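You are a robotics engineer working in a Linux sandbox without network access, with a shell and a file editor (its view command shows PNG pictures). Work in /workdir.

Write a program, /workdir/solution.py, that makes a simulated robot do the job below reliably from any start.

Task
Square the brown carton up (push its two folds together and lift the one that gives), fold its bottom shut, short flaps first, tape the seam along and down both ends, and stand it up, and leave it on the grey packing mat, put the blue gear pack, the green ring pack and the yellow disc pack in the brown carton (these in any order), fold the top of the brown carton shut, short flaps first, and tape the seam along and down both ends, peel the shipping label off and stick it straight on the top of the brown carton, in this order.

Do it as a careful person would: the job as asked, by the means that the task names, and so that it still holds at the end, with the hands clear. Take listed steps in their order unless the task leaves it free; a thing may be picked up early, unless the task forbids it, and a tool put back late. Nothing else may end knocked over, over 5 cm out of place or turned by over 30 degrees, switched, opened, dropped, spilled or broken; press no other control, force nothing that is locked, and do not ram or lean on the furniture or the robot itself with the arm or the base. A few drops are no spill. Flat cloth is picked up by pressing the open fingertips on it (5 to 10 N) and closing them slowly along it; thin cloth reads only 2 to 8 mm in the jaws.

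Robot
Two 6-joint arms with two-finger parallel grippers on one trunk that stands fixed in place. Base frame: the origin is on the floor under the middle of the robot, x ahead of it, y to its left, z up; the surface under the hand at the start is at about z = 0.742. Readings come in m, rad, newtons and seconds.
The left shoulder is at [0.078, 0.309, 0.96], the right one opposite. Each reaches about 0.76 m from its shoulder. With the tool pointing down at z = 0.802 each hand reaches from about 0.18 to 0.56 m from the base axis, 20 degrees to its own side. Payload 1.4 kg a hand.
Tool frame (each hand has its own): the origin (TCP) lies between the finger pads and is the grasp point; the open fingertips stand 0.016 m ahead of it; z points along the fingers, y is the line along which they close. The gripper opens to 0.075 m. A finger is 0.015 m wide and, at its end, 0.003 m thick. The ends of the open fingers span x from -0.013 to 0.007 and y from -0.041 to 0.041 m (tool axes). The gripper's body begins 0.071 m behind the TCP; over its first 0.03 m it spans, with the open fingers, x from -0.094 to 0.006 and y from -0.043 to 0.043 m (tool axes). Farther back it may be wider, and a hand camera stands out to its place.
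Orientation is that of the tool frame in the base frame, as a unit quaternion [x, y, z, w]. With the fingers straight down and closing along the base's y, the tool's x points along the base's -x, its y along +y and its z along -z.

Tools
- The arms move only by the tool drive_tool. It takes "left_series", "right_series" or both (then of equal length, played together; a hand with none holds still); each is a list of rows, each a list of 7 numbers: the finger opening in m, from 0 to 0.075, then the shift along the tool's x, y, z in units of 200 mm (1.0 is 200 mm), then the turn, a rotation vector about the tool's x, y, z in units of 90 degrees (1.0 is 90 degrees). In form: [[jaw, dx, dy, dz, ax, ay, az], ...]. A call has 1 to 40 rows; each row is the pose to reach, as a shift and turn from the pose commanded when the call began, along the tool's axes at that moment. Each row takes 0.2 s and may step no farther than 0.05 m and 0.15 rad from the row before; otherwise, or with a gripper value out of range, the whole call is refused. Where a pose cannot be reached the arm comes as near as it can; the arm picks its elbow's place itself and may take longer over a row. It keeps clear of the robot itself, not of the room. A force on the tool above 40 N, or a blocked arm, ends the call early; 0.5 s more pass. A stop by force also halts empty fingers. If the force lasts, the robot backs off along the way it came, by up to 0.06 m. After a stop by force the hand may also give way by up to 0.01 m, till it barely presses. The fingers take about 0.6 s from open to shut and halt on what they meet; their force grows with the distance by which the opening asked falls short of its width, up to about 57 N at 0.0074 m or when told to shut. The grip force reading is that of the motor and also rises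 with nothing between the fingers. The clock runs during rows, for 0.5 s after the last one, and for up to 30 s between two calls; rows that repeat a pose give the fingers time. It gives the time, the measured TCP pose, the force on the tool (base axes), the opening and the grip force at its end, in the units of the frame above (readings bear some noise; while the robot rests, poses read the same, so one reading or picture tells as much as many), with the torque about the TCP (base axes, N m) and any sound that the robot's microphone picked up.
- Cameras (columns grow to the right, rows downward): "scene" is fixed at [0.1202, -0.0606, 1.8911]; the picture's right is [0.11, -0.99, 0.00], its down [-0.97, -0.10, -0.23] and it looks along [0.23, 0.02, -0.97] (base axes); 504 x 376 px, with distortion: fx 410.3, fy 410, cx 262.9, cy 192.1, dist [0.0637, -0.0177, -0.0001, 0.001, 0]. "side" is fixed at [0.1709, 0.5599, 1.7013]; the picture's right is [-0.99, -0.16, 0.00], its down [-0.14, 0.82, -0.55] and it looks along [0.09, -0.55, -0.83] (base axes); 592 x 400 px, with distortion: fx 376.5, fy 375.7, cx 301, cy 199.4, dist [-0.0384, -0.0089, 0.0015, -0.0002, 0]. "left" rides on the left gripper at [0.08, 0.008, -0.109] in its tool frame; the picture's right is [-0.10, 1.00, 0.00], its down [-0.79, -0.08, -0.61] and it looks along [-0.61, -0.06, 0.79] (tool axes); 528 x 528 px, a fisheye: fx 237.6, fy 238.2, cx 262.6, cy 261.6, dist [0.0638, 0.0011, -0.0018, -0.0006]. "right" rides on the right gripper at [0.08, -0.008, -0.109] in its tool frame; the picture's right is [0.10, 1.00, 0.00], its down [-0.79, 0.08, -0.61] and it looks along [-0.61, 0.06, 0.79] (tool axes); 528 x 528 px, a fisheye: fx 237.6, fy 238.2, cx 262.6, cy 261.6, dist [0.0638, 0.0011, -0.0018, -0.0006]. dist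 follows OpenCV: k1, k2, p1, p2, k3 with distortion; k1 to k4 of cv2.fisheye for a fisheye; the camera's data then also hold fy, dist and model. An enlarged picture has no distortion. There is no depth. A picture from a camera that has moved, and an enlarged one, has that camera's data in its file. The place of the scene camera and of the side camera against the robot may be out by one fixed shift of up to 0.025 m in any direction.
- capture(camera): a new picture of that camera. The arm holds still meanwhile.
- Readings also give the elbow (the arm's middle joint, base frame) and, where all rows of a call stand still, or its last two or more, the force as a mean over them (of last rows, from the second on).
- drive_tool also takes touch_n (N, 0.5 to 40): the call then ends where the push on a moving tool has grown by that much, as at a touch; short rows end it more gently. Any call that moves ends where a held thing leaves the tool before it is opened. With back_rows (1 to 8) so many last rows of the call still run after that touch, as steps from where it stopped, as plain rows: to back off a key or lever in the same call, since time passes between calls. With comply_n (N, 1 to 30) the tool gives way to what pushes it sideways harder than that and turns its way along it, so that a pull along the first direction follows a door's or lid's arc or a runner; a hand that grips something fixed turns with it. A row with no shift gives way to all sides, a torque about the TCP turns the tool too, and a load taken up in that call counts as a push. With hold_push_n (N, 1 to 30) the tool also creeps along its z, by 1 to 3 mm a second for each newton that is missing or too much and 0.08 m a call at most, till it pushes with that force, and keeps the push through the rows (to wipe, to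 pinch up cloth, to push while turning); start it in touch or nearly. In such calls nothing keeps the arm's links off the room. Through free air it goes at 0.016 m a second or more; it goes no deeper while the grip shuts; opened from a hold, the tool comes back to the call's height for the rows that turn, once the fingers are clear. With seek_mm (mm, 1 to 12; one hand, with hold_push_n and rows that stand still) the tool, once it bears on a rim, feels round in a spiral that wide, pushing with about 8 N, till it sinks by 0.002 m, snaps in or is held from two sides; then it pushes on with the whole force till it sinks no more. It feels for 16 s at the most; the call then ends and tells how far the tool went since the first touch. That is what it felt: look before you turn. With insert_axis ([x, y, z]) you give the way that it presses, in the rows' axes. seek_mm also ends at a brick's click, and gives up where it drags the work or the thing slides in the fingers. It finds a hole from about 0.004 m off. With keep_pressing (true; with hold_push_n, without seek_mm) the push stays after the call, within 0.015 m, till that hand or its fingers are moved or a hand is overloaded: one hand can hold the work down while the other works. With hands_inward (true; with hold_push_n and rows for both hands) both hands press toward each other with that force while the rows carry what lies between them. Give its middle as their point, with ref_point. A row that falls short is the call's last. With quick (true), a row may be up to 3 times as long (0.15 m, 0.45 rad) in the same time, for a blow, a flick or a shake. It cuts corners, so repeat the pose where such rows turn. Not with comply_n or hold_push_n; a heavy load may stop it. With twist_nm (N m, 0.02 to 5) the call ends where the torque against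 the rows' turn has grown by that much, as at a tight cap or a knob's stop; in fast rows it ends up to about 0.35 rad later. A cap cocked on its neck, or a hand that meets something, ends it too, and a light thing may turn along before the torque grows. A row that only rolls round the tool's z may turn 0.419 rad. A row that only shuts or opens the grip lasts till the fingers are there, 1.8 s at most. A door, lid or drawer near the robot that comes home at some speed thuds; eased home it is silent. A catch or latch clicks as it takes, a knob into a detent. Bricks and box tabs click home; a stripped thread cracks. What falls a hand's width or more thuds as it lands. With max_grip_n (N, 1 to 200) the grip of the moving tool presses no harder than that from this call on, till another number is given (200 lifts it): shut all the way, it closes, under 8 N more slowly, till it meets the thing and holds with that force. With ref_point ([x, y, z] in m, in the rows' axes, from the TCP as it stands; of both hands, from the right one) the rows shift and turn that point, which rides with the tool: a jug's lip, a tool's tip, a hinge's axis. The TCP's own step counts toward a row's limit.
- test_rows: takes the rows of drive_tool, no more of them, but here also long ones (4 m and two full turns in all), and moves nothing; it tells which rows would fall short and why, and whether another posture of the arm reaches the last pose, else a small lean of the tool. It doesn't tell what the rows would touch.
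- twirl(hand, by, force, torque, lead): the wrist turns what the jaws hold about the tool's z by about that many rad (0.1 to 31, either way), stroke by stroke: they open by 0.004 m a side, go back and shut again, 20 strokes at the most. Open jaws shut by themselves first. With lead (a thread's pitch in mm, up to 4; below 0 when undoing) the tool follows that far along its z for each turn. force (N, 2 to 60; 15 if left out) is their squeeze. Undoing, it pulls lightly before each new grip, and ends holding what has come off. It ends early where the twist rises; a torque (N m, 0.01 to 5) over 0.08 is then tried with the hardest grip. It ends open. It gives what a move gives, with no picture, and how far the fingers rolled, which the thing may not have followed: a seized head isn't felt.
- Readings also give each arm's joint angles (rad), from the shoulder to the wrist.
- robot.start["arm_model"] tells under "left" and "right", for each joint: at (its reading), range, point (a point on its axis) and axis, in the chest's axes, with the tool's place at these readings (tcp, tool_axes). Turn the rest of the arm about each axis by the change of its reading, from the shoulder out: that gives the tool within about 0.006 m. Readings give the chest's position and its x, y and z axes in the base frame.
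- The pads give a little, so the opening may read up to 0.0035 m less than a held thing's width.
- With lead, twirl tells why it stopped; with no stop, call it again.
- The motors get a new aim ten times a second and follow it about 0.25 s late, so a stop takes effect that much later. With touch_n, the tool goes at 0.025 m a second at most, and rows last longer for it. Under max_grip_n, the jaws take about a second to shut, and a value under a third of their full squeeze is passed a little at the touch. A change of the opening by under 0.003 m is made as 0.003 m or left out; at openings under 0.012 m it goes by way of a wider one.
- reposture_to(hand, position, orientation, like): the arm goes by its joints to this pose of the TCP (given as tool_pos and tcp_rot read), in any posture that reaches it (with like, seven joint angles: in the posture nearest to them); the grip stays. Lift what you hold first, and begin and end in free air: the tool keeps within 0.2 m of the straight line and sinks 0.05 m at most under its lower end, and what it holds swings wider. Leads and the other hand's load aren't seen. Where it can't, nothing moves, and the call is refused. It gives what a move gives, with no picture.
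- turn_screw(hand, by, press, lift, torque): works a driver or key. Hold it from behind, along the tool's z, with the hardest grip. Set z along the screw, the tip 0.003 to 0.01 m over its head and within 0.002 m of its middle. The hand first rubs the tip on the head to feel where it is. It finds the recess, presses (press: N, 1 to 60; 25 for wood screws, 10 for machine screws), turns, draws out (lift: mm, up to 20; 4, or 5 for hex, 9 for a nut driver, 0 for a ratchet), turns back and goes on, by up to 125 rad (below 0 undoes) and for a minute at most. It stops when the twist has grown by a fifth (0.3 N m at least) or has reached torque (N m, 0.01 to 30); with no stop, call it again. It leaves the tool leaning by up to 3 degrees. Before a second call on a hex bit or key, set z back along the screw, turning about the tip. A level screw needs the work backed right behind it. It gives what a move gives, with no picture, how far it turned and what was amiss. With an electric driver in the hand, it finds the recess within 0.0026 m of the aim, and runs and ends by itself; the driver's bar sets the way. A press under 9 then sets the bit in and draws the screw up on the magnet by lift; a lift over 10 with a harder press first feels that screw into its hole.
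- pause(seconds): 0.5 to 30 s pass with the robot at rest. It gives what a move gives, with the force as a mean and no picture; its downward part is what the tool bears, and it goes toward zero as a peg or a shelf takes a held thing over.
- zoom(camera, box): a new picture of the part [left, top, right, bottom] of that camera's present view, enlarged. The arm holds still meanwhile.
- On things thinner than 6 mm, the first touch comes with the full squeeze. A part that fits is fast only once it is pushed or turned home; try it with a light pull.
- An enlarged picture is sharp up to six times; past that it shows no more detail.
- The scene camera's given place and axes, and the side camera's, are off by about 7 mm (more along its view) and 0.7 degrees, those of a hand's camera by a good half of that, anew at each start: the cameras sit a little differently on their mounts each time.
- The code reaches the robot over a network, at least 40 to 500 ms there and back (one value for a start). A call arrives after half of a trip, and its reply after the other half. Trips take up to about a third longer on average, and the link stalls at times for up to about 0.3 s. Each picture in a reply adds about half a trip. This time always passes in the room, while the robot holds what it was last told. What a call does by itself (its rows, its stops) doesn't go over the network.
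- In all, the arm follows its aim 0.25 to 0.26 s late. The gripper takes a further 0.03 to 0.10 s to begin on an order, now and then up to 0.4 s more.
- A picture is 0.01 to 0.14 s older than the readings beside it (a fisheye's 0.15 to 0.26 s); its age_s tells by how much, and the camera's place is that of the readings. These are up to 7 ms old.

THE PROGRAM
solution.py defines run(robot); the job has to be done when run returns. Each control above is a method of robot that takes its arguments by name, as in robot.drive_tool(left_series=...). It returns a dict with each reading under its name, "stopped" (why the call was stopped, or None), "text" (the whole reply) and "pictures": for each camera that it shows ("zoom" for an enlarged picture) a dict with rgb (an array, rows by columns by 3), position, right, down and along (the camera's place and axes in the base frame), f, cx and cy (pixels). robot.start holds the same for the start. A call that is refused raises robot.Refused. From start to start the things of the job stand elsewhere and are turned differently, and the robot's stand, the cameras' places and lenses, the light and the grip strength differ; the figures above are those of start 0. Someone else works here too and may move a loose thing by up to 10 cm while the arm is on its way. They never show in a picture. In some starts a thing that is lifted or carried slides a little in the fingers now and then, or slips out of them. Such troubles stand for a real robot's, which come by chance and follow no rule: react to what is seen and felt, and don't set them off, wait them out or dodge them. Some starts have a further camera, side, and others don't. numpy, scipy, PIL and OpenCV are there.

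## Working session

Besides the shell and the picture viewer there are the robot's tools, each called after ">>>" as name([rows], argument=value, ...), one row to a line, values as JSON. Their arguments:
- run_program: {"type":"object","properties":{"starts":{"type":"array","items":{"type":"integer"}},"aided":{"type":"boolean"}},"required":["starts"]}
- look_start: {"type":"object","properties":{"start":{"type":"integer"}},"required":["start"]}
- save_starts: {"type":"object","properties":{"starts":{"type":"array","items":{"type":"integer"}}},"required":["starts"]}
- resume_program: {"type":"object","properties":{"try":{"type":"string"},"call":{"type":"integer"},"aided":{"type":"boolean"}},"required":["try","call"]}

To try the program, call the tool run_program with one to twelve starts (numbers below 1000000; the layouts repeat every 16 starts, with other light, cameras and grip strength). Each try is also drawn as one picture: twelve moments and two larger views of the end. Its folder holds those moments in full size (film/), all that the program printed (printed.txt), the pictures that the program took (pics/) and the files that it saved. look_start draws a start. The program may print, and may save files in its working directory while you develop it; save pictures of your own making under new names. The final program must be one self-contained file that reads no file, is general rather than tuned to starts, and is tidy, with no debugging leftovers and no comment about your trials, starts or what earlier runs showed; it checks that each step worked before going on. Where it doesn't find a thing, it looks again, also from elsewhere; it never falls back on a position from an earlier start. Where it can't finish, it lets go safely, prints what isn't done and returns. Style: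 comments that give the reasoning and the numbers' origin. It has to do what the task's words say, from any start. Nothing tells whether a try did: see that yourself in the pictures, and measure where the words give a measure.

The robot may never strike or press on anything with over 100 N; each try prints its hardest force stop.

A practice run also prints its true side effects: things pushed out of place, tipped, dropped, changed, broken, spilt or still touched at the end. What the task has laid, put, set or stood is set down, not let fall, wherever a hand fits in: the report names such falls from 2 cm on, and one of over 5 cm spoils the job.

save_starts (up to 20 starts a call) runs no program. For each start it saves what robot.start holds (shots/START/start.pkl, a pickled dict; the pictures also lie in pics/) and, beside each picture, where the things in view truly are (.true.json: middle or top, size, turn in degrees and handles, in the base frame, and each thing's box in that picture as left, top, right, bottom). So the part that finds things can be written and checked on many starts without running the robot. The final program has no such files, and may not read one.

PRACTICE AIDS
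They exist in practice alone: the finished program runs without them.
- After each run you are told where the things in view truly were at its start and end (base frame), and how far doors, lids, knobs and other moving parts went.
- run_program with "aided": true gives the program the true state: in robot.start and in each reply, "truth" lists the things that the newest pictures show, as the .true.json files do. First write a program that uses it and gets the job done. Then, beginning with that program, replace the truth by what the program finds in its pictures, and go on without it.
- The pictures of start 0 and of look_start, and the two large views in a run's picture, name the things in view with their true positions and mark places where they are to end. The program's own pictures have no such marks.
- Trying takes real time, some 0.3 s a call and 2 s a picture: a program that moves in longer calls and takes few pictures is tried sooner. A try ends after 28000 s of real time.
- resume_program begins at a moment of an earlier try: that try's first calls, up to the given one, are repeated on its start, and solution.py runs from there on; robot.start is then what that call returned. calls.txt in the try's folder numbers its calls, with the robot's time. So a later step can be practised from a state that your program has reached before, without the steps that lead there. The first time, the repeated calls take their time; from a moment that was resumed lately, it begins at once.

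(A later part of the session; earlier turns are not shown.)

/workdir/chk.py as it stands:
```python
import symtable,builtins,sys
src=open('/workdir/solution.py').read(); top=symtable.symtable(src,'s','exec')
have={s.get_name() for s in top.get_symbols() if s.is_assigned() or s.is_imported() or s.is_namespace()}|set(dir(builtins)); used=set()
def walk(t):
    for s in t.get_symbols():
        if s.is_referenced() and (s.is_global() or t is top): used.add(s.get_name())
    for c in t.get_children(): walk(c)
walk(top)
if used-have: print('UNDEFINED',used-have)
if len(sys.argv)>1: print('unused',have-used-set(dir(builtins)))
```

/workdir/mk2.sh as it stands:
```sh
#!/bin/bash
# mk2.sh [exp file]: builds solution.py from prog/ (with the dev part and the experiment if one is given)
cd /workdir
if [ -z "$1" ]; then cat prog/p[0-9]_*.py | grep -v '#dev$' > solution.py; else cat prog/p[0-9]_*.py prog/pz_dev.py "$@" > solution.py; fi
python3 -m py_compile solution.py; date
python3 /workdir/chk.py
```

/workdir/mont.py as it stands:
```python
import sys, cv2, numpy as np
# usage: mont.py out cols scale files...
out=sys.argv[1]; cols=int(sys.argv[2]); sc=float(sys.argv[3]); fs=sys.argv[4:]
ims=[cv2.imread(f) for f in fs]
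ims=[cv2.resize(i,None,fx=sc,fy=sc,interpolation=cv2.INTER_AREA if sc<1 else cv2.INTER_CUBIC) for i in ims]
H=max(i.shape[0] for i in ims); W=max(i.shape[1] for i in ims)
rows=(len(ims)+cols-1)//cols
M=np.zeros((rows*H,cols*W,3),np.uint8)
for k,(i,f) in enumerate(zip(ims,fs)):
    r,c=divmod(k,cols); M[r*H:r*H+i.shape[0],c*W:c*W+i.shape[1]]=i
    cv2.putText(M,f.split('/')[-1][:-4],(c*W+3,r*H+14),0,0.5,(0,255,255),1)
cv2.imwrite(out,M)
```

```bash
cd /workdir; awk '/^class Labelling/,0' prog/p8_fill.py; grep -n "def sight_label" -A45 prog/p*.py | cut -d- -f3- | head -80; tail -25 runs/116_start132/log.txt | cut -c1-220; ls runs/116_start132/pics | tail -5
```

```text
class Labelling:
    """The plan to pinch the label where it sticks out of the feeder, peel it off and lay it on the carton. It clings
    to the lower finger, so the other hand's fingertip holds it down while that finger draws back."""

    def __init__(self, rig, feeder, carton, enough, arm):
        self.rig, self.arm, self.helper, self.feeder, self.carton = rig, arm, rig.other(arm), feeder, carton
        label = feeder.label

        def make(along, azimuth, tilt, side, across):
            pinches, roll = np.outer(along, X) - 0.012 * Y, 90 * np.sign(side)
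            peel = label @ holding(pinches - 0.002 * Z, attitude(90 + azimuth, tilt, roll))      # better low than high
            # As on the leaflet, it lies from the seam to a long edge. The fingers that lay it point toward the helper.
            spots = carton.pose @ flat_pose(0, np.sign(across) * 0.036, MIRROR[arm.name] * 90, LONG_CREASE + THICK / 2)
            # The label curls a little toward the fingers, so these land 0.005 m nearer to its middle.
            lay = spots @ holding(pinches + vec(0, 0.005, 0.003), attitude(90 + azimuth, 55, roll))
            return np.stack([peel @ pose(-0.04 * Z), peel, shifted(peel, 0.03 * Z - 0.01 * label[:3, 1]),
                             shifted(peel, 0.08 * Z - 0.03 * label[:3, 1]), hovering(lay, 0.04), lay], 1), spots

        self.way, spot = rig.plan(
            arm, "peel the label", make, [(-0.02, 0, 0.02), (-30, 0, 30), (45, 60, 80), (-1, 1), (-1, 1)],
            {0: {}, 1: {"touched": feeder.boxes()[:1], "but": ["feeder"]}, 3: {}, 4: {},
             5: {"gap": 0, "touched": carton.boxes(), "but": ["carton"], "tip": 0.05}}, enough, gap=0.025, beside=FAR_AWAY)
        self.lay, self.spot = inverse(carton.pose) @ (self.way[5], spot)       # of the hand and the label, on the carton
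        self.pinched = False
        self.plan_hold(self.way[5])

    def peel(self):
        rig, arm = self.rig, self.arm
        arm.point = TIP
        rig.park(self.helper)
        rig.travel(arm, self.way[0], 0.025)
        # The last bit is level, so that the lower finger gets under the label without pushing it off the feeder.
        near = shifted(self.way[1], -0.022 * unit(self.way[1, :3, 2] * (1, 1, 0)))
        label, way = self.feeder.label, inverse(self.feeder.label) @ np.array([near, *self.way[1:4]])
        for T, step in zip(way, (0.01, 0.006)):
            label = sight_label(rig, arm, self.feeder, label)
            rig.settle(arm, label @ T, step=step)
        way, self.feeder.form_doubt = label @ way, vec(10, 5, 8)
        peeled(self, 'open')  #dev
        rig.set_jaw(arm, 0, max_grip_n=200)
        self.pinched = True
        peeled(self, 'shut')  #dev
        rig.move({arm: way[2]}, step=0.005)
        peeled(self, 'up')  #dev
        rig.move({arm: way[3]}, step=0.01)

    def plan_presses(self, spots, beside):
        def make(azimuth, tilt, roll):
            R = attitude(azimuth, tilt, roll)
            way = holding(carry(self.carton.pose @ self.spot, spots), R[:, None], leading(R, -Z)[:, None])
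            return np.concatenate([hovering(way[:, :1], 0.02), way], 1), leading(R, -Z)

        return self.rig.plan(self.helper, "press the label", make, [(-180, 180), (0, 25, 68), (-180, 180)],
                             dict.fromkeys((0, 1, len(spots)), {}), gap=0, but=["carton"], touched=self.carton.boxes(),
                             beside=beside)

    def plan_hold(self, lay):
        """The helper presses the label just ahead of the fingers that lay it."""
        spheres, ahead = self.arm.spheres(self.arm.joints(lay)[0], 0.012), unit(lay[:3, 2] * (1, 1, 0))
        at = carry(inverse(self.carton.pose @ self.spot), carry(lay, TIP) + 0.021 * ahead)
        return self.plan_presses([at * (1, 1, 0)], spheres[norm(spheres[:, :3] - place(lay)) > 0.03])

    def stick(self):
        rig, arm, helper = self.rig, self.arm, self.helper
        arm.point = TIP
        rig.park(helper)
        rig.travel(arm, hovering(self.carton.pose @ self.lay, 0.04), 0)
        confirm(rig, arm, self.carton)
        lay = self.carton.pose @ self.lay
        (press, helper.point), ahead = self.plan_hold(lay), unit(lay[:3, 2] * (1, 1, 0))
        rig.settle(arm, hovering(lay, 0.012), step=0.01)
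        rig.move({arm: hovering(lay, 0.004)}, step=0.003, rest=1)
        rig.move({arm: lay}, {arm: -2 * Z}, step=0.003, rest=2)
        rig.travel(helper, press[0], 0)
        rig.move({helper: press[1]}, step=0.005)
        rig.move({helper: press[1]}, {helper: helper.bearable(-8 * Z)}, least=3, rest=1)
        note('   label push', fmt(helper.push, 1, 1))  #dev
        watch(rig, arm, helper)  #dev
        rig.move({arm: hovering(lay, 0.002)}, {arm: 0 * Z}, rest=1)
        self.pinched = False
        rig.set_jaw(arm, 0.012)
        rig.shift(arm, 0.003 * Z - 0.036 * ahead, step=0.003, rest=1)
        rig.shift(arm, 0.03 * Z - 0.03 * ahead, step=0.01)
        rig.move({helper: press[0]}, {helper: 0 * Z}, least=2)
        rig.park(arm)

    def smooth(self):
        """Dabs the label down, from its middle to its corners."""
        rig, helper = self.rig, self.helper
        spots = [(x, y, 0) for x in (0, -0.026, 0.026) for y in (-0.013, 0.013)]
        presses, helper.point = self.plan_presses(spots, self.arm.body())
        rig.travel(helper, presses[0], 0)
        for T in presses[1:]:
            rig.move({helper: [hovering(T, 0.012), T, T, T, hovering(T, 0.012)]},
                     {helper: np.outer((0, 0, 1, 1, 0), helper.bearable(-8 * Z))}, step=0.008, least=2)

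    def lies_on_carton(self):
        """Whether half a label's area or more of the carton's top shows white, and some of that beside the tape, whose
        glare is white too. The helper looks, since the other hand's camera would show a label on its fingers."""
        cell, carton = 0.004, self.carton
        top = np.mgrid[-0.1:0.1:cell, -0.068:0.07:cell, 0:1].reshape(3, -1).T + Z * (LONG_CREASE + THICK / 2)
        self.rig.park(self.arm)
        view = look_from(self.rig, self.helper, carry(carton.pose, top[::20]), (0.18, 0.3), (55, 90))
        shares = (view.shows(carry(carton.pose, top), "white") > 0) * cell ** 2 / (4 * LABEL_HALF[0] * LABEL_HALF[1])
        note('   white area %.2f %.2f' % (shares.sum(), shares[np.abs(top[:, 1]) > 0.028].sum())); report(self.rig, carton, [view], (carton.pose, 0))  #dev
        return shares.sum() > 0.5 and shares[np.abs(top[:, 1]) > 0.028].sum() > 0.15

    def is_in_feeder(self):
        """Seen aslant from the front, the label shows white before the dark feeder. The pinch may have dragged that along."""
        feeder, seen = self.feeder, copy.copy(self.feeder)
        view = look_from(self.rig, self.helper, feeder.corners(), (0.18, 0.3), (30, 60), facing=-feeder.pose[:3, 1])
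        if seen.fit([view], np.r_[on_table(0.004, 2), np.ones(3)], reaches=(10, 7, 5, 3)) < 0.4:
            seen.fit([view], np.r_[on_table(0.04, 12), np.ones(3)], (1000, 400, 400, 400), (10, 7, 5, 3))
        feeder.pose = seen.pose if seen.share > 0.4 else feeder.pose
        points = carry(feeder.pose, LABEL_PLACE + LABEL_HALF * np.mgrid[-0.8:0.8:9j, -0.2:0.8:5j, 0:1].reshape(3, -1).T)
        note('   label in feeder %.2f, fit %.2f' % ((view.shows(points, "white") > 0).mean(), seen.share))  #dev
        return (view.shows(points, "white") > 0).mean() > 0.3
prog/p8_fill.py:186:def sight_label(rig, arm, feeder, label):
    """Where the label lies for this hand, if it is near the pose `label`. Stretched out so far, the arm's model may err by
    0.015 m any way, so the feeder is fitted afresh from several starts, whatever the table's height."""
    view, trials = take_view(rig, arm), [copy.copy(feeder) for _ in range(10)]
    sd = np.r_[np.full(3, 0.009), np.radians([1.5, 1.5, 2]), feeder.form_doubt]
    for trial, start in zip(trials, rig.rng.normal(0, sd, (10, 9)) * np.linspace(0, 1, 10)[:, None]):
        trial.pose, trial.form = nudged(label @ inverse(feeder.label) @ feeder.pose, start[:6]), feeder.form + start[6:]
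        trial.fit([view], sd, reaches=(14, 10, 7, 5, 3, 2))
    best = max(trials, key=lambda trial: trial.share)
    report(rig, best, [view], (label @ inverse(feeder.label) @ feeder.pose, 0))  #dev
    if best.share < 0.4 or norm(place(best.label) - place(label)) > 0.035:
        raise Mishap("the label is no longer where it was")
    return best.label


class Labelling:
    """The plan to pinch the label where it sticks out of the feeder, peel it off and lay it on the carton. It clings
    to the lower finger, so the other hand's fingertip holds it down while that finger draws back."""

    def __init__(self, rig, feeder, carton, enough, arm):
        self.rig, self.arm, self.helper, self.feeder, self.carton = rig, arm, rig.other(arm), feeder, carton
        label = feeder.label

        def make(along, azimuth, tilt, side, across):
            pinches, roll = np.outer(along, X) - 0.012 * Y, 90 * np.sign(side)
            peel = label @ holding(pinches - 0.002 * Z, attitude(90 + azimuth, tilt, roll))      # better low than high
            # As on the leaflet, it lies from the seam to a long edge. The fingers that lay it point toward the helper.
            spots = carton.pose @ flat_pose(0, np.sign(across) * 0.036, MIRROR[arm.name] * 90, LONG_CREASE + THICK / 2)
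            # The label curls a little toward the fingers, so these land 0.005 m nearer to its middle.
            lay = spots @ holding(pinches + vec(0, 0.005, 0.003), attitude(90 + azimuth, 55, roll))
            return np.stack([peel @ pose(-0.04 * Z), peel, shifted(peel, 0.03 * Z - 0.01 * label[:3, 1]),
                             shifted(peel, 0.08 * Z - 0.03 * label[:3, 1]), hovering(lay, 0.04), lay], 1), spots

        self.way, spot = rig.plan(
            arm, "peel the label", make, [(-0.02, 0, 0.02), (-30, 0, 30), (45, 60, 80), (-1, 1), (-1, 1)],
            {0: {}, 1: {"touched": feeder.boxes()[:1], "but": ["feeder"]}, 3: {}, 4: {},
             5: {"gap": 0, "touched": carton.boxes(), "but": ["carton"], "tip": 0.05}}, enough, gap=0.025, beside=FAR_AWAY)
        self.lay, self.spot = inverse(carton.pose) @ (self.way[5], spot)       # of the hand and the label, on the carton
        self.pinched = False
        self.plan_hold(self.way[5])

    def peel(self):
        rig, arm = self.rig, self.arm
        arm.point = TIP
        rig.park(self.helper)
        rig.travel(arm, self.way[0], 0.025)
   found carton 0.87 gun 0.83 feeder 0.94 green pack 0.87 blue pack 0.81 yellow pack 0.84
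  saw 27 carton 0.87 [519 -314 822] yaw -125.0 [2 0 0 0 -0 -0 0 -0 -0] moved [0 0 0] [0.0 0.0 0.0]
      err [0.8 -1.4 1.6] 0.4 bbf=0 fbf=0 lbf=0 rbf=-0 btf=0 ftf=0 ltf=0 bw=178 lw=2
  saw 29 gun 0.88 [572 -586 769] yaw 11.0 [] moved [0 0 1] [0.0 -0.3 0.2]
  saw 31 feeder 0.67 [744 94 778] yaw -77.4 [0 -0 -0] moved [-3 -4 1] [-0.5 0.1 -0.8]
== find the things at call 31, t 52, real 74
   fits [0.62 0.30 0.36 0.24 0.62 0.18 0.21 0.13]
   fits [0.62 0.30 0.36 0.24 0.62 0.18 0.21 0.13 0.26 0.26 0.26 0.26]
  saw 34 feeder 0.62 [744 93 777] yaw -77.7 [0 0 -0] moved [-1 -1 -1] [-0.2 0.2 -0.3]
END left plan tip [-1 -12 -2] z [0.06 0.90 -0.44]
  saw 37 feeder 0.77 [742 94 777] yaw -77.3 [0 -0 -0] moved [-1 1 0] [-0.1 -0.5 0.5]
  saw 41 feeder 0.72 [743 94 779] yaw -77.6 [0 -0 -0] moved [1 0 2] [1.2 -0.9 -0.3]
END open tip-label [-1 -13 -1] label moved [0 0 0] yaw 0.0 tilt 0 gap 25.2 lag [1 1 1]
END shut tip-label [-0 -14 1] label moved [1 3 4] yaw -1.0 tilt 5 gap 0.3 lag [-2 2 -5]
END up tip-label [1 -15 4] label moved [-3 -9 23] yaw -1.0 tilt 4 gap 0.3 lag [-1 -2 2]
END out tip-label [0 -15 4] label moved [0 -30 76] yaw -1.0 tilt 3 gap 0.3 lag [-1 -0 -1]
END over tip-label [-13 3 5] label moved [204 -257 70] yaw -100.0 tilt 13 gap 0.3 lag [-0 0 -1]
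   label in feeder 0.42, fit 0.46
END in feeder True
062_left.png
065_left.json
065_left.png
067_right.json
067_right.png
```

```bash
cd /workdir; cat prog/p9_job.py
```

```text
# ---------------------------------------------------------------------------------------------------------
# The job
# ---------------------------------------------------------------------------------------------------------
# A fit or a search that finds nothing to work with fails with one of the latter two.
TROUBLES = Mishap, ValueError, IndexError


def back_off(rig):
    """After a mishap: ends both hands' pushes at once, takes note of a load that has slipped out, and draws clear."""
    for arm in rig.arms:
        if not arm.in_step:
            rig.regain_step(arm)
    with contextlib.suppress(Mishap):
        rig.move({arm: arm.pose for arm in rig.arms}, dict.fromkeys(rig.arms, 0 * Z), least=2, rest=3)
    for arm in rig.arms:
        if arm.held and arm.gap < 0.01:
            thing, arm.held, fell = arm.held, None, arm.pose @ arm.load
            thing.pose, thing.share = flat_pose(*place(fell)[:2], heading(fell[:3, 0]), thing.rest_z), 0
            rig.things.append(thing)
        with contextlib.suppress(Mishap):
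            if not arm.held and arm.gap > 0.001:
                rig.set_jaw(arm, np.clip(arm.gap, 0.025, OPEN))
            if np.delete(arm.body(), np.s_[HAND_SPHERES:ARM_SPHERES], 0)[:, 2].min() < 1:
                away = hovering(arm.aim @ pose(-0.02 * Z * (not arm.held)), 0.02)
                way = [T for T in (away, hovering(away, 0.04)) if arm.joints(T)[1] > 0.05]
                # Where the hand can't go straight up, the shoulder alone lifts it.
                rig.move({arm: way or arm.tool(arm.joints(arm.aim)[0] + (0, -0.12, 0, 0, 0, 0))}, step=0.012)
    for arm in rig.arms:
        if not arm.held:
            with contextlib.suppress(Mishap):
                rig.park(arm)


class Job:
    """Each step looks, and tells that its goal is reached or else acts once."""

    def __init__(self, robot):
        self.rig = Rig(robot)
        self.carton, self.gun, self.feeder = Carton(), new_gun(), Feeder()
        self.packs = [new_pack(colour) for colour in ("green", "blue", "yellow")]
        self.packed = {}        # the poses of the packs that are in the carton, in the frame of its foot
        self.views, self.flat_place, self.gun_home, self.gun_stand = [], None, None, None
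        self.labelling = None
        self.doubt = None       # about the carton, since it was last seen
        self.fussy = False      # about the carton's place: so it is after a mishap, till the carton has been moved
        self.count = 0          # of the steps that are done
        self.landings = []      # how far over the flat carton's ledge the pinning fingertip has come down
        self.tries = 0          # of an act that the present step doesn't repeat without end

    def steps(self):
        """What is to be done, how, and in how many rounds at most."""
        def closing(end):
            return [(f"fold the {flap} {end} flap", functools.partial(self.fold, flap), 9)
                    for flap in ("left", "right", "back", "front")] + [(f"tape the {end}", self.tape, 16)]

        return [("find the things", self.survey, 6), ("make room", self.make_room, 8),
                ("slide the flat carton into reach", self.slide, 9), ("square the carton up", self.square, 14),
                ("stand it on its top", self.stand, 5), *closing("bottom"),
                ("lay the gun aside", self.lay_gun_aside, 6), ("stand the carton up", self.turn_over, 9),
                *((f"put the {pack.name} in", functools.partial(self.stow, pack), 16) for pack in self.packs),
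                *closing("top"), ("stick the label on", self.label, 10), ("leave the carton on the mat", self.leave, 2),
                ("put the gun back", self.return_gun, 10)]

    def look(self):
        if self.doubt is not None:
            see_carton(self.rig, self.carton, **self.doubt)
        self.doubt = None
        for pack, at in self.packed.items():
            pack.pose = self.carton.foot @ at

    def room(self, space, ample, hand=False):
        """The gap between a box and the feeder with its label (and the `hand` that peels it), as far as it matters."""
        part, local = self.feeder.edges[:2]
        spheres = np.c_[place(self.feeder.local[part]) + local, 0 * part]
        if hand:
            spheres = np.vstack([spheres, np.c_[LABEL_PLACE - np.outer(np.arange(6) * 0.03, Y), np.full(6, 0.018)]])
        return min(box_gaps(carry_spheres(self.feeder.pose, spheres), space).min(), ample)

    def goal(self, posture):
        """Where the carton is to stand: on the mat, where both hands reach it and the leaflet, the gun and the label leave
        room. Bottom up it may stand partly beside the mat."""
        x, y, _ = place(self.rig.mat)
        if posture == "bottom up":
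            x, y = max(0.44, x - 0.14), min(-0.165, y + 0.14)
        else:
            x, y = np.clip(0.44, x - 0.075, x + 0.075), np.clip(-0.165, y - 0.09, y + 0.09)
        return max(flat_pose(x, y - np.arange(9) * 0.01, -85.5, MAT_Z), key=lambda foot: 0.15 * foot[1, 3] + self.room(
            (foot, vec(LENGTH / 2 + THICK, WIDTH / 2 + THICK, 0.18)), 0.025, posture == "upright"))

    def squaring_room(self, foot):
        """When the flat carton is squared up, its left wall leans out by 45 degrees."""
        wall = foot @ pose(-X * (WIDTH + LENGTH) / 2, turn(Y, -45))
        return self.room((wall @ pose((0.05, 0, WIDTH / 2)), vec(0.05, LONG_CREASE + FLAP, WIDTH / 2)), 0.009)

    def flat_goal(self):
        """The pose for squaring up that leaves the label most room, of those at which both hands have enough. Near the
        robot it is turned further, which keeps the left wrist off the crossbar."""
        x, y, _ = place(self.rig.mat)
        x, y = np.clip(0.49, x - 0.06, x + 0.072), np.clip(-0.12, y + 0.06, y + 0.09)
        yaw = np.interp(x, (0.46, 0.485), (-115, -108))
        changes = np.array(list(itertools.product((0, -0.012), -0.012 * np.arange(7), (0, 5))))
        feet = flat_pose(*(changes + (x, y, yaw)).T, MAT_Z) @ pose(X * WIDTH / 2)
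        feet = shifted(feet, -np.outer(np.maximum(toward_leaflet(self.rig, self.carton, feet), 0), X))
        merits = [self.squaring_room(foot) - 0.15 * norm(change * (1, 1, 0.003)) for foot, change in zip(feet, changes)]

        def tried(option):
            (foot, enough), carton = option, self.carton.posed(shear=2)
            carton.lay(*place(foot)[:2], heading(foot[:3, 0]), False)
            plan_squaring(self.rig, carton, enough)
            return foot

        return first_of(tried, [*((foot, 0.45) for foot in feet[np.argsort(merits)[::-1]]), (feet[0], 0.1)])

    def off(self, goal, shift, yaw):
        return (np.abs(place(goal) - place(self.carton.foot))[:2] > shift).any() or abs(
            wrap(self.carton.yaw - heading(goal[:3, 0]))) > yaw

    def overhang(self):
        """How far the carton's walls stand out over the mat's edge."""
        return (np.abs(carry(inverse(self.rig.mat), self.carton.corners()[:32])) - MAT_HALF)[:, :2].max()

    def survey(self):
        rig, things = self.rig, [self.carton, self.gun, self.feeder, *self.packs]
        if not self.views:
            self.views = get_bearings(rig)
        missing = [thing for thing in things if thing.share < 0.42 and find_anywhere(thing, self.views, rig.mat) < 0.42]
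        note('   found', *(t.name + ' %.2f' % t.share for t in things))  #dev
        if missing:
            for arm in rig.arms:
                around = carry(rig.mat, MAT_POINTS[::4] - 0.25 * MIRROR[arm.name] * Y)
                self.views.append(look_from(rig, arm, around, (0.3, 0.55), avoid=self.views))
            return False
        face_flat_right(self.carton, nearest_views(self.views, place(self.carton.pose), 6))
        report(rig, self.carton, [], (self.carton.pose, 0))  #dev
        rig.things = things
        rig.boxes.pop("unseen", None)
        see(rig, self.gun, [rig.right], 0.015, 8)      # from afar, the turns of these two are uncertain
        see_feeder(rig, self.feeder)
        self.views, self.gun_home = [], self.gun.pose
        return True

    def see_pack(self, pack):
        first_of(lambda arm: see(self.rig, pack, [arm], 0.015, 8), self.rig.arms[::1 if pack.pose[1, 3] > 0.13 else -1])

    def make_room(self):
        """Moves a pack that the standing carton would come too near to, for its own sake or for the hand's."""
        rig, ends = self.rig, [self.goal(posture) for posture in ("bottom up", "upright")]
        space = blend(*ends, 0.5), vec(LENGTH / 2 + 0.005, WIDTH / 2 + 0.005 + norm(place(ends[0]) - place(ends[1])) / 2, 0.18)
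        for pack in self.packs:
            gap = box_gaps(carry_spheres(pack.pose, pack.spheres), space).min()
            rig.boxes["carton's space"] = space
            hindered = gap < 0.025 or gap < 0.06 and upright_grips(rig, pack, alike(pack, np.arange(4) / 4)).max() < 0.5
            spots, handy = free_spots(rig, pack) if hindered else (None, None)
            del rig.boxes["carton's space"]
            if hindered:
                self.see_pack(pack)
                return bring_pack(rig, pack, handy if len(handy) else spots)
        return True

    def slide(self):
        self.look()
        goal = self.flat_place = self.flat_goal() if self.flat_place is None else self.flat_place
        roomy = self.squaring_room(self.carton.foot) > self.squaring_room(goal) - 0.009
        if self.tries == 2 or roomy and not self.off(goal, *((0.008, 3) if self.fussy else ((0.015, 0.02), 6))):
            self.tries = 0
            return True
        self.tries += not self.off(goal, (0.015, 0.02), 6)      # a slide comes out within some 6 mm
        self.doubt = dict(shift=0.02, yaw=8, shear=0.5)
        slide_flat(self.rig, self.carton, goal)

    def square(self):
        self.look()
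        shear = self.carton.angle("shear")
        if shear > 75:
            return True
        if shear < 15 and (self.fussy or self.landings) and not self.slide():
            return False
        self.doubt = dict(shear=10, others=[self.carton.sheared(angle) for angle in (shear, 30, 55)])
        higher = np.clip(-0.0015 * np.sign(self.landings).sum(), -0.003, 0.003)
        self.landings.append(square_up(self.rig, self.carton, higher, higher > 0))

    def stand(self):
        self.look()
        if self.carton.standing:
            return True
        self.doubt = dict(shift=0.015, others=[copy.copy(self.carton)])
        stand_up(self.rig, self.carton, self.goal("bottom up"))

    def in_place(self):
        """Draws the carton back by a long flap if the work has shifted it, unless tape holds that flap down."""
        self.look()
        carton, upright = self.carton, self.carton.form[5] > 45
        goal = self.goal("upright" if upright else "bottom up")
        astray = self.off(goal, *((0.01, 3) if self.fussy else (0.025, 8))) or upright and self.overhang() > 0.015
        if astray and carton.angle("front") < 60:
            self.doubt, self.fussy = dict(shift=0.015), False
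            drag_carton(self.rig, carton, goal, sum(pack.mass for pack in self.packed))
        return self.doubt is None

    def fold(self, flap):
        self.look()
        # The packs keep a short flap from going down as far as in the empty carton.
        if self.carton.angle(flap) > (36 if flap in ("front", "back") else 72 if self.packed else 85):
            return True
        if self.in_place():
            self.doubt = dict(shift=0.015, yaw=6, scan=[flap])
            if flap in ("front", "back"):
                fold_long_flap(self.rig, self.carton, flap)
            elif flap == "left" and not self.packed and abs(self.carton.angle("shear") - 90) > 2.5 and not self.tries:
                self.tries = 1
                true_up(self.rig, self.carton)
            else:
                self.tries = 0
                fold_short_flap(self.rig, self.carton, flap, not self.packed)

    def tape(self):
        rig, gun = self.rig, self.gun
        self.look()
        if self.tries and (tape_lies(rig, self.carton) or self.tries == 3 and self.carton.angle("front") > 75):
            return True
        for flap in ("back", "front"):      # the fingers that hold the flaps shut have to land outside their edges
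            if self.carton.angle(flap) < 33:
                return self.fold(flap)
        if not self.in_place():
            return False
        rig.park(rig.left)
        see_gun(rig, gun)
        if not can_take_gun(rig, gun):
            return move_gun(rig, gun, self.gun_home, False)
        self.gun_stand = gun.pose if self.gun_stand is None else self.gun_stand
        pick_up(rig, rig.right, gun, gun.pose @ WORKING_GRIP, HANDLE_OPENING, HANDLE_WIDTH)
        rig.right.source = self.gun_stand, HANDLE_OPENING
        taping = Taping(rig, self.carton, not self.packed)
        self.doubt = dict(shift=0.015, yaw=6, scan=["front", "back"])
        taping.begin()
        taping.finish()
        self.tries += 1
        taping.part()

    def lay_gun_aside(self):
        """The gun has been put back by now. If it slipped on the way, it may lie where the carton is to swing."""
        rig, gun = self.rig, self.gun
        if gun.share == 0:
            see_gun(rig, gun)
        if box_gaps(carry_spheres(gun.pose, gun.spheres), (self.carton.foot, vec(0.17, 0.2, 0.2))).min() > 0:
            return True
        move_gun(rig, gun, self.gun_home, False)

    def return_gun(self):
        see_gun(self.rig, self.gun)
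        miss = twist_between(self.gun.pose, self.gun_home)
        if norm(miss[:2]) < 0.02 and norm(miss[3:]) < math.radians(12):
            return True
        move_gun(self.rig, self.gun, self.gun_home, True)

    def turn_over(self):
        self.look()
        carton = self.carton
        if carton.standing and carton.form[5] > 45:
            return True
        self.doubt = dict(shift=0.015, yaw=6, others=carton.tumbled())
        if carton.pose[0, 2] < -0.6:        # its open end faces the robot
            stand_up(self.rig, carton, self.goal("upright"))
        else:
            roll_over(self.rig, carton, self.goal("bottom up"))

    def fetch(self, pack):
        """Brings a pack to where the right hand can take it upright. If there's no room, the nearest other one gives way."""
        spots = free_spots(self.rig, pack)[1]
        if not len(spots):
            pack = min((other for other in self.packs if other is not pack and other not in self.packed),
                       key=lambda other: norm(place(other.pose) - ARM_BASE["right"]))
            self.see_pack(pack)
            spots = free_spots(self.rig, pack)[0]
            spots = spots[norm(place(spots) - place(pack.pose)) > 0.12]
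        bring_pack(self.rig, pack, spots)

    def stow(self, pack):
        rig, carton, (first, second, _) = self.rig, self.carton, self.packs
        if not self.in_place():
            return False
        if pack.share == 0 and inside(carton, pack) is not None:    # it has slipped out over the carton
            look_inside(rig, carton, pack)
            if pack.share < 0.3:
                self.see_pack(pack)
        at = inside(carton, pack)
        if at is not None:
            self.packed[pack] = inverse(carton.foot) @ pack.pose
            if pack is not first or abs(at[1]) > WIDTH / 2 - pack.halves[0, 1] - 0.007:
                return True
            del self.packed[pack]
            push_aside(rig, carton, pack, np.sign(at[1]))
        else:
            self.see_pack(pack)
            likes = alike(pack, np.arange(4) / 4)
            free = upright_grips(rig, pack, likes)
            if free.max() < 0.4:
                return self.fetch(pack)
            rig.park(rig.left)
            take_pack(rig, rig.right, pack, likes[free.argmax()], pack_grip(pack))
            across = 0.008 if pack is first else -0.008 * np.sign(inside(carton, first)[1])
            lower_pack(rig, carton, across, FLOOR + 2 * second.halves[0, 2] * (pack not in (first, second)))
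        look_inside(rig, carton, pack)

    def label(self):
        """A label that is neither on the carton nor in the feeder still clings to the finger, and is laid again."""
        rig, labelling = self.rig, self.labelling
        self.look()
        if labelling and not labelling.pinched and labelling.lies_on_carton():
            return True
        if not labelling or not labelling.pinched and labelling.is_in_feeder():
            self.feeder.screens = self.carton.boxes()
            see_feeder(rig, self.feeder)
            labelling = self.labelling = first_of(lambda option: Labelling(rig, self.feeder, self.carton, *option),
                                                  list(itertools.product((0.6, 0.1), rig.arms)))
            labelling.peel()
            mark(self, 'peeled')  #dev
        self.doubt = {}
        labelling.stick()
        labelling.smooth()

    def leave(self):
        self.look()
        return self.overhang() < 0.04

    def empty_hands(self):
        for arm in self.rig.arms:
            if arm.held:
                put_back(self.rig, arm)

    def achieve(self, what, step, rounds):
        for _ in range(rounds):
            try:
                self.empty_hands()
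                if step():
                    return True
            except TROUBLES as trouble:
                print(f"Trouble with the step '{what}': {trouble}.")
                if not isinstance(trouble, Mishap): print('END', __import__('traceback').format_exc()[-500:])  #dev
                self.fussy = True
                back_off(self.rig)
        return False

    def work(self):
        steps = self.steps()
        while self.count < len(steps) and self.achieve(*steps[self.count]):
            self.count, self.tries, self.fussy = self.count + 1, 0, False
            mark(self, steps[self.count - 1][0])  #dev
            if self.count == STOP[0]: return  #dev
        undone = [what for what, _, _ in steps[self.count:]]
        if not self.achieve("draw the hands clear", lambda: [self.rig.park(arm) for arm in self.rig.arms], 3):
            undone.append("draw the hands clear")
        print("Not done: " + "; ".join(undone) if undone else "The job is done.")


def run(robot):
    Job(robot).work()
```

```bash
cd /workdir; grep -h "label in feeder" runs/116_start*/log.txt; python3 mont.py tmp/m.png 3 1 $(for s in 132 135 148 151 164 154; do ls runs/116_start$s/pics/*_right.png | tail -1; done); grep -n "def look_from" -A32 prog/p*.py | cut -d- -f3-
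```

```text
   label in feeder 0.42, fit 0.46
   label in feeder 0.00, fit 0.97
   label in feeder 0.00, fit 0.98
   label in feeder 0.00, fit 0.91
   label in feeder 0.00, fit 0.63
   label in feeder 0.00, fit 0.00
   label in feeder 0.00, fit 0.87
prog/p4_things.py:360:def look_from(rig, arm, points, distance=(0.22, 0.42), elevation=(35, 80), avoid=(), facing=0 * Z):
    """Takes the hand by a short way to where its camera shows the points and much of the mat's outline, and
    takes a picture. It keeps away from the places of the views `avoid`, and toward the side `facing`."""
    for farther in (0, 0.08, 0.2):
        tools, share = viewpoints(rig, arm, points, np.add(distance, farther), np.subtract(elevation, (50 * farther, 0)))
        if len(tools) > 3:
            break
    else:
        raise Mishap(f"the {arm.name} camera finds no place to look from")
    way = norm((arm.joints(tools)[0] - arm.joints(arm.aim)[0]) * (1, 1, 1, 0.6, 0.6, 0.4))
    merit = 4 * share + in_sight(arm, tools, carry(rig.mat, MAT_POINTS[::6])) - 0.5 * way
    eyes = carry(tools, camera_place(arm.name))
    merit += 5 * unit(eyes - points.mean(0)) @ facing
    for view in avoid:
        merit -= np.exp(-(norm(eyes - place(view.frame)) / 0.15) ** 2)
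    rig.travel(arm, tools[merit.argmax()])
    arm.idle = True
    return take_view(rig, arm)


def see(rig, thing, arms, shift=0.008, yaw=4, form=(), scan=(), others=(), lost=False):
    """Looks at a thing with the cameras of these arms and corrects its pose, which may be off by about so much
    (m, degrees), and its form. The flaps named in `scan` may have any angle, and `others` are further states in
    which it may be. If none of them fits there, they are sought farther off, and at last, or at once if it is `lost`,
    all over the table."""
    size, guesses, seen = np.ptp(thing.corners(), axis=0).max(), [thing, *others], []
    for attempt in range(3):
        for arm in arms:
            seen.append(look_from(rig, arm, guesses[0].corners(), (0.12 + 0.35 * size, 0.22 + 0.7 * size), avoid=seen))
        views, fits = seen[-len(arms):], []
        for effort in range(2 * lost, 3):
            for trial in map(copy.copy, guesses):
                if effort == 2:
```

View /workdir/tmp/m.png

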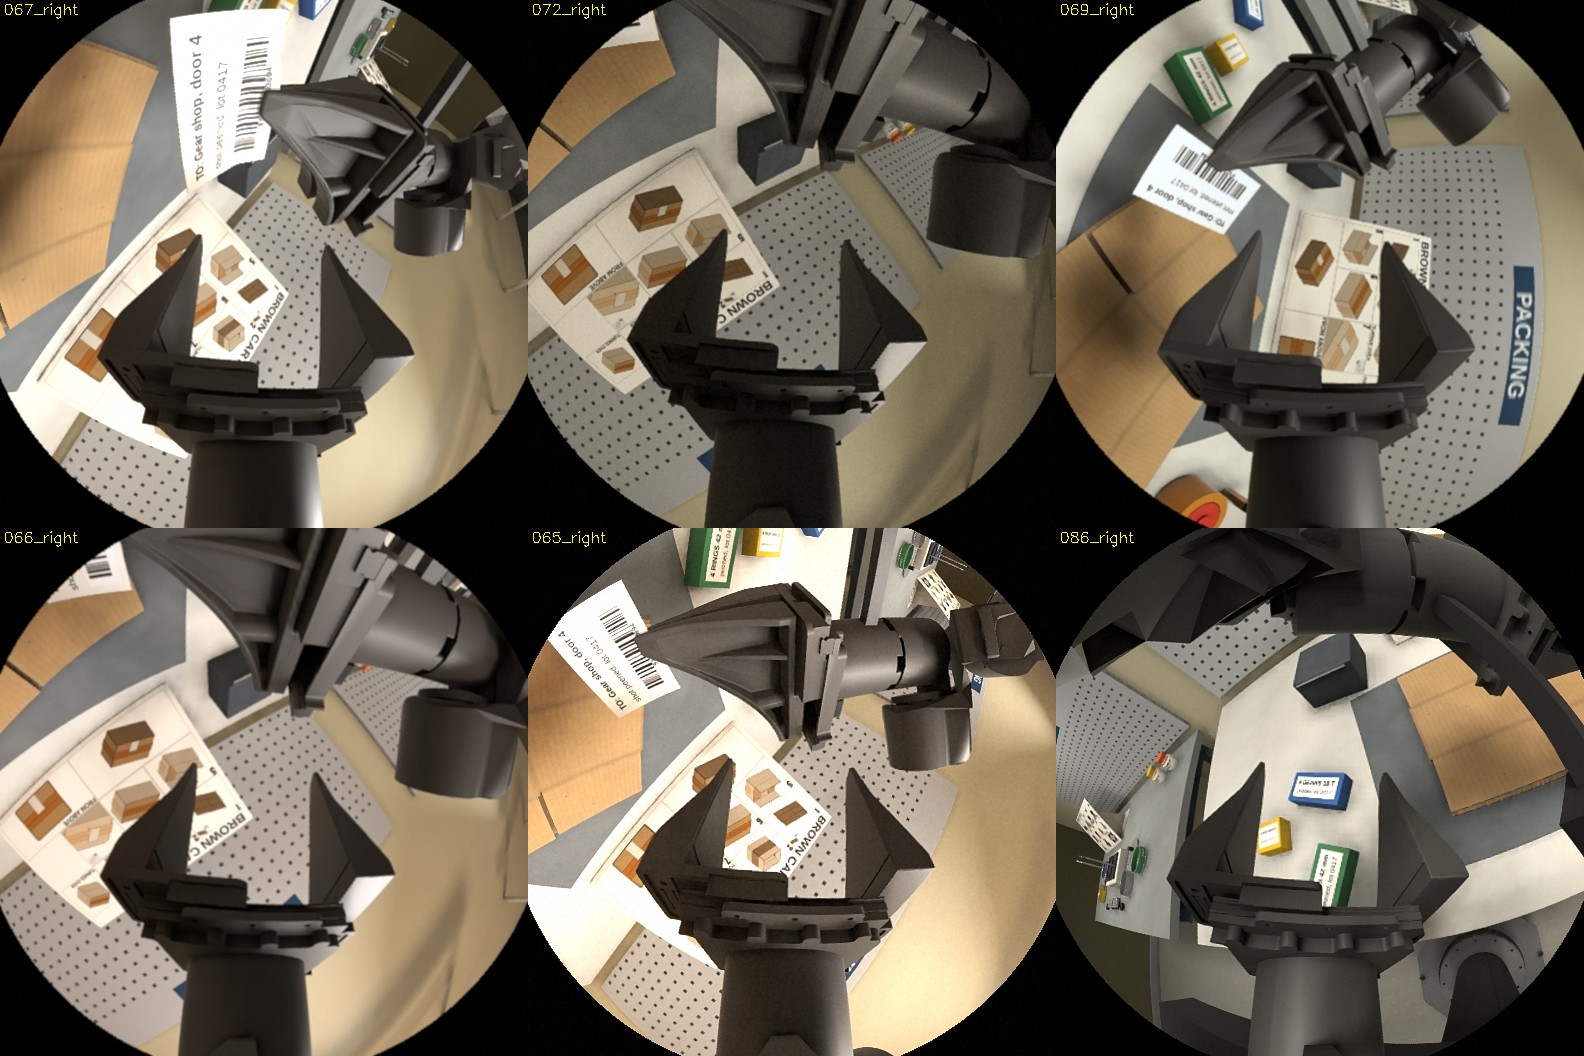

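```bash
cd /workdir; ./mk2.sh; python3 chk.py x; grep -nE "note\(|watch\(|report\(|mark\(|peeled\(|STOP|truth|open\(|#dev" solution.py; wc -l solution.py; python3 -c "import solution"; cp solution.py final_117.py; rm -rf prog_bak_117; cp -r prog prog_bak_117
```

```text
unused {'run'}
769:        # An overexposed channel is in truth brighter than it reads, so a ratio may be larger, too.
3006 solution.py
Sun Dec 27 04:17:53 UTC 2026
```

>>> run_program(starts=[176,177,178,179,180,181,182,183,184,185,186,187], aided=false)

```text
start 176: the program ran to its end; ended at 1756 s after 810 calls; force stops 0; side effects: none; picture: runs/117_start176/film.png
truly, at the start (base frame, m): brown carton middle [0.372, -0.163, 0.744], turned -104.0 degrees; grey packing mat top [0.385, -0.25, 0.742], turned -90.0 degrees; blue gear pack middle [0.348, 0.047, 0.754], turned -89.0 degrees; brown carton inside top [0.328, -0.152, 0.82], turned -104.0 degrees; green ring pack middle [0.223, 0.098, 0.755], turned -176.0 degrees; yellow disc pack middle [0.422, 0.076, 0.754], turned -21.0 degrees; shipping label middle [0.505, 0.128, 0.815], turned -121.0 degrees; brown carton left wall middle [0.38, -0.129, 0.75], turned to 2.0 degrees (shut 90.0, open 0.0); brown carton left bottom flap middle [0.298, -0.108, 0.75], turned to 0.0 degrees (shut 90.0, open 0.0); brown carton front bottom flap middle [0.285, -0.141, 0.744], turned to 0.0 degrees (shut 90.0, open 0.0); brown carton left top flap middle [0.463, -0.15, 0.75], turned to 0.0 degrees (shut 90.0, open 0.0); brown carton front top flap middle [0.458, -0.185, 0.744], turned to 0.0 degrees (shut 90.0, open 0.0); brown carton back wall middle [0.335, -0.309, 0.753], turned to 178.0 degrees (shut 90.0, open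 0.0); brown carton back bottom flap middle [0.249, -0.287, 0.753], turned to 0.0 degrees (shut 90.0, open 0.0); brown carton back top flap middle [0.421, -0.33, 0.753], turned to 0.0 degrees (shut 90.0, open 0.0); brown carton right wall middle [0.326, -0.343, 0.746], turned to 2.0 degrees (shut 90.0, open 0.0)
truly, at the end (base frame, m): brown carton middle [0.517, -0.166, 0.794], turned -85.0 degrees; grey packing mat top [0.385, -0.25, 0.742], turned -90.0 degrees; blue gear pack middle [0.435, -0.174, 0.763], turned 94.0 degrees; brown carton inside top [0.44, -0.173, 0.75], turned -85.0 degrees; yellow disc pack middle [0.434, -0.18, 0.791], turned -85.0 degrees; shipping label middle [0.476, -0.176, 0.847], turned -174.0 degrees; red tape gun middle [0.371, -0.594, 0.769], turned 10.0 degrees; brown carton right top flap middle [0.445, -0.25, 0.84], turned to 92.3 degrees (shut 90.0, open 0.0); brown carton right wall middle [0.45, -0.288, 0.794], turned to 87.4 degrees (shut 90.0, open 0.0); brown carton back top flap middle [0.402, -0.183, 0.845], turned to 89.7 degrees (shut 90.0, open 0.0); brown carton back wall middle [0.364, -0.186, 0.794], turned to 92.6 degrees (shut 90.0, open 0.0); brown carton right bottom flap middle [0.445, -0.25, 0.747], turned to 89.7 degrees (shut 90.0, open 0.0); brown carton front top flap middle [0.479, -0.17, 0.845], turned to 90.3 degrees (shut 90.0, open 0.0); brown carton back bottom flap middle [0.402, -0.183, 0.744], turned to 90.0 degrees (shut 90.0, open 0.0)
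truly, parts that move: brown carton left wall turns from 90 (shut) to 0 (open) degrees: 2 at the start, 2 to 92.6 on the way, 87.4 at the end; brown carton left bottom flap turns from 90 (shut) to 0 (open) degrees: 0 at the start, -0.6 to 172 on the way, 89.7 at the end; brown carton front bottom flap turns from 90 (shut) to 0 (open) degrees: 0 at the start, -4.4 to 90 on the way, 90 at the end; brown carton left top flap turns from 90 (shut) to 0 (open) degrees: 0 at the start, -0.4 to 172 on the way, 91.7 at the end; brown carton front top flap turns from 90 (shut) to 0 (open) degrees: 0 at the start, -19.4 to 90.4 on the way, 90.3 at the end; brown carton back wall turns from 90 (shut) to 0 (open) degrees: 178 at the start, 45 to 178 on the way, 92.6 at the end; brown carton back bottom flap turns from 90 (shut) to 0 (open) degrees: 0 at the start, -20.4 to 90.3 on the way, 90 at the end; brown carton back top flap turns from 90 (shut) to 0 (open) degrees: 0 at the start, -0.4 to 90.4 on the way, 89.7 at the end
Trouble with the step 'put the blue pack in': a move was cut short (stopped in row 4 (right hand): the held thing left the tool; the commanded pose is now the measured one).
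The job is done.

start 177: the program ran to its end; ended at 1547 s after 690 calls; force stops 0; side effects: none; picture: runs/117_start177/film.png
truly, at the start (base frame, m): brown carton middle [0.435, -0.225, 0.744], turned -90.0 degrees; grey packing mat top [0.435, -0.3, 0.742], turned -90.0 degrees; blue gear pack middle [0.414, 0.178, 0.754], turned -4.0 degrees; brown carton inside top [0.39, -0.225, 0.82], turned -90.0 degrees; green ring pack middle [0.258, 0.004, 0.755], turned 6.0 degrees; yellow disc pack middle [0.422, 0.077, 0.754], turned 147.0 degrees; shipping label middle [0.531, 0.01, 0.815], turned -90.0 degrees; brown carton front bottom flap middle [0.346, -0.225, 0.744], turned to 0.0 degrees (shut 90.0, open 0.0); brown carton left bottom flap middle [0.35, -0.19, 0.75], turned to 0.0 degrees (shut 90.0, open 0.0); brown carton back bottom flap middle [0.346, -0.375, 0.753], turned to 0.0 degrees (shut 90.0, open 0.0); brown carton left wall middle [0.435, -0.19, 0.75], turned to 2.0 degrees (shut 90.0, open 0.0); brown carton back wall middle [0.435, -0.375, 0.753], turned to 178.0 degrees (shut 90.0, open 0.0); brown carton front top flap middle [0.524, -0.225, 0.744], turned to 0.0 degrees (shut 90.0, open 0.0); brown carton left top flap middle [0.52, -0.19, 0.75], turned to 0.0 degrees (shut 90.0, open 0.0); brown carton back top flap middle [0.524, -0.375, 0.753], turned to 0.0 degrees (shut 90.0, open 0.0); red tape gun middle [0.419, -0.641, 0.769], turned 10.0 degrees
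truly, at the end (base frame, m): brown carton middle [0.507, -0.203, 0.794], turned -84.0 degrees; grey packing mat top [0.435, -0.3, 0.742], turned -90.0 degrees; blue gear pack middle [0.425, -0.216, 0.763], turned -85.0 degrees; brown carton inside top [0.43, -0.211, 0.75], turned -84.0 degrees; green ring pack middle [0.481, -0.207, 0.764], turned 96.0 degrees; yellow disc pack middle [0.424, -0.207, 0.791], turned 95.0 degrees; shipping label middle [0.398, -0.224, 0.847], turned -176.0 degrees; brown carton right top flap middle [0.436, -0.287, 0.839], turned to 92.9 degrees (shut 90.0, open 0.0); brown carton right wall middle [0.441, -0.325, 0.794], turned to 87.4 degrees (shut 90.0, open 0.0); brown carton back top flap middle [0.392, -0.221, 0.845], turned to 90.1 degrees (shut 90.0, open 0.0); brown carton back wall middle [0.354, -0.225, 0.794], turned to 92.6 degrees (shut 90.0, open 0.0); red tape gun middle [0.421, -0.641, 0.769], turned 9.0 degrees; brown carton front top flap middle [0.469, -0.207, 0.845], turned to 90.3 degrees (shut 90.0, open 0.0); brown carton back bottom flap middle [0.392, -0.221, 0.744], turned to 90.0 degrees (shut 90.0, open 0.0); brown carton left top flap middle [0.425, -0.14, 0.839], turned to 93.9 degrees (shut 90.0, open 0.0); brown carton front bottom flap middle [0.468, -0.207, 0.744], turned to 90.0 degrees (shut 90.0, open 0.0)
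truly, parts that move: brown carton front bottom flap turns from 90 (shut) to 0 (open) degrees: 0 at the start, -4.9 to 90.4 on the way, 90 at the end; brown carton left bottom flap turns from 90 (shut) to 0 (open) degrees: 0 at the start, 0 to 172 on the way, 89.7 at the end; brown carton back bottom flap turns from 90 (shut) to 0 (open) degrees: 0 at the start, -20.9 to 90.4 on the way, 90 at the end; brown carton left wall turns from 90 (shut) to 0 (open) degrees: 2 at the start, 2 to 135 on the way, 87.4 at the end; brown carton back wall turns from 90 (shut) to 0 (open) degrees: 178 at the start, 45 to 178 on the way, 92.6 at the end; brown carton front top flap turns from 90 (shut) to 0 (open) degrees: 0 at the start, -17.7 to 90.4 on the way, 90.3 at the end; brown carton left top flap turns from 90 (shut) to 0 (open) degrees: 0 at the start, 0 to 172 on the way, 93.9 at the end; brown carton back top flap turns from 90 (shut) to 0 (open) degrees: 0 at the start, 0 to 90.4 on the way, 90.1 at the end
The job is done.

start 178: the program ran to its end; ended at 1408 s after 698 calls; force stops 0; side effects: none; picture: runs/117_start178/film.png
truly, at the start (base frame, m): brown carton middle [0.45, -0.28, 0.744], turned -101.0 degrees; grey packing mat top [0.385, -0.3, 0.742], turned -90.0 degrees; blue gear pack middle [0.442, -0.063, 0.755], turned -12.0 degrees; brown carton inside top [0.406, -0.272, 0.82], turned -101.0 degrees; green ring pack middle [0.429, 0.231, 0.755], turned 88.0 degrees; yellow disc pack middle [0.406, 0.057, 0.754], turned 133.0 degrees; shipping label middle [0.552, -0.006, 0.815], turned -116.0 degrees; brown carton left bottom flap middle [0.373, -0.23, 0.75], turned to 0.0 degrees (shut 90.0, open 0.0); brown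 carton front bottom flap middle [0.363, -0.263, 0.744], turned to 0.0 degrees (shut 90.0, open 0.0); brown carton left wall middle [0.457, -0.246, 0.75], turned to 2.0 degrees (shut 90.0, open 0.0); brown carton back bottom flap middle [0.334, -0.41, 0.753], turned to 0.0 degrees (shut 90.0, open 0.0); brown carton left top flap middle [0.54, -0.262, 0.75], turned to 0.0 degrees (shut 90.0, open 0.0); brown carton back wall middle [0.421, -0.427, 0.753], turned to 178.0 degrees (shut 90.0, open 0.0); brown carton right bottom flap middle [0.331, -0.446, 0.746], turned to -0.0 degrees (shut 90.0, open 0.0); brown carton front top flap middle [0.537, -0.297, 0.744], turned to 0.0 degrees (shut 90.0, open 0.0); brown carton right wall middle [0.415, -0.462, 0.746], turned to 2.0 degrees (shut 90.0, open 0.0)
truly, at the end (base frame, m): brown carton middle [0.517, -0.202, 0.794], turned -85.0 degrees; grey packing mat top [0.385, -0.3, 0.742], turned -90.0 degrees; blue gear pack middle [0.433, -0.21, 0.763], turned -86.0 degrees; brown carton inside top [0.44, -0.208, 0.75], turned -85.0 degrees; green ring pack middle [0.489, -0.209, 0.764], turned 94.0 degrees; yellow disc pack middle [0.433, -0.204, 0.791], turned -86.0 degrees; shipping label middle [0.48, -0.216, 0.847], turned -174.0 degrees; brown carton right top flap middle [0.445, -0.284, 0.84], turned to 91.6 degrees (shut 90.0, open 0.0); brown carton right wall middle [0.449, -0.322, 0.794], turned to 87.4 degrees (shut 90.0, open 0.0); red tape gun middle [0.37, -0.641, 0.769], turned 11.0 degrees; brown carton back top flap middle [0.402, -0.217, 0.845], turned to 90.0 degrees (shut 90.0, open 0.0); brown carton back wall middle [0.364, -0.22, 0.794], turned to 92.6 degrees (shut 90.0, open 0.0); brown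 carton right bottom flap middle [0.445, -0.284, 0.747], turned to 89.7 degrees (shut 90.0, open 0.0); brown carton front top flap middle [0.479, -0.205, 0.845], turned to 90.3 degrees (shut 90.0, open 0.0); brown carton back bottom flap middle [0.402, -0.217, 0.744], turned to 90.0 degrees (shut 90.0, open 0.0); brown carton left top flap middle [0.436, -0.137, 0.84], turned to 91.3 degrees (shut 90.0, open 0.0)
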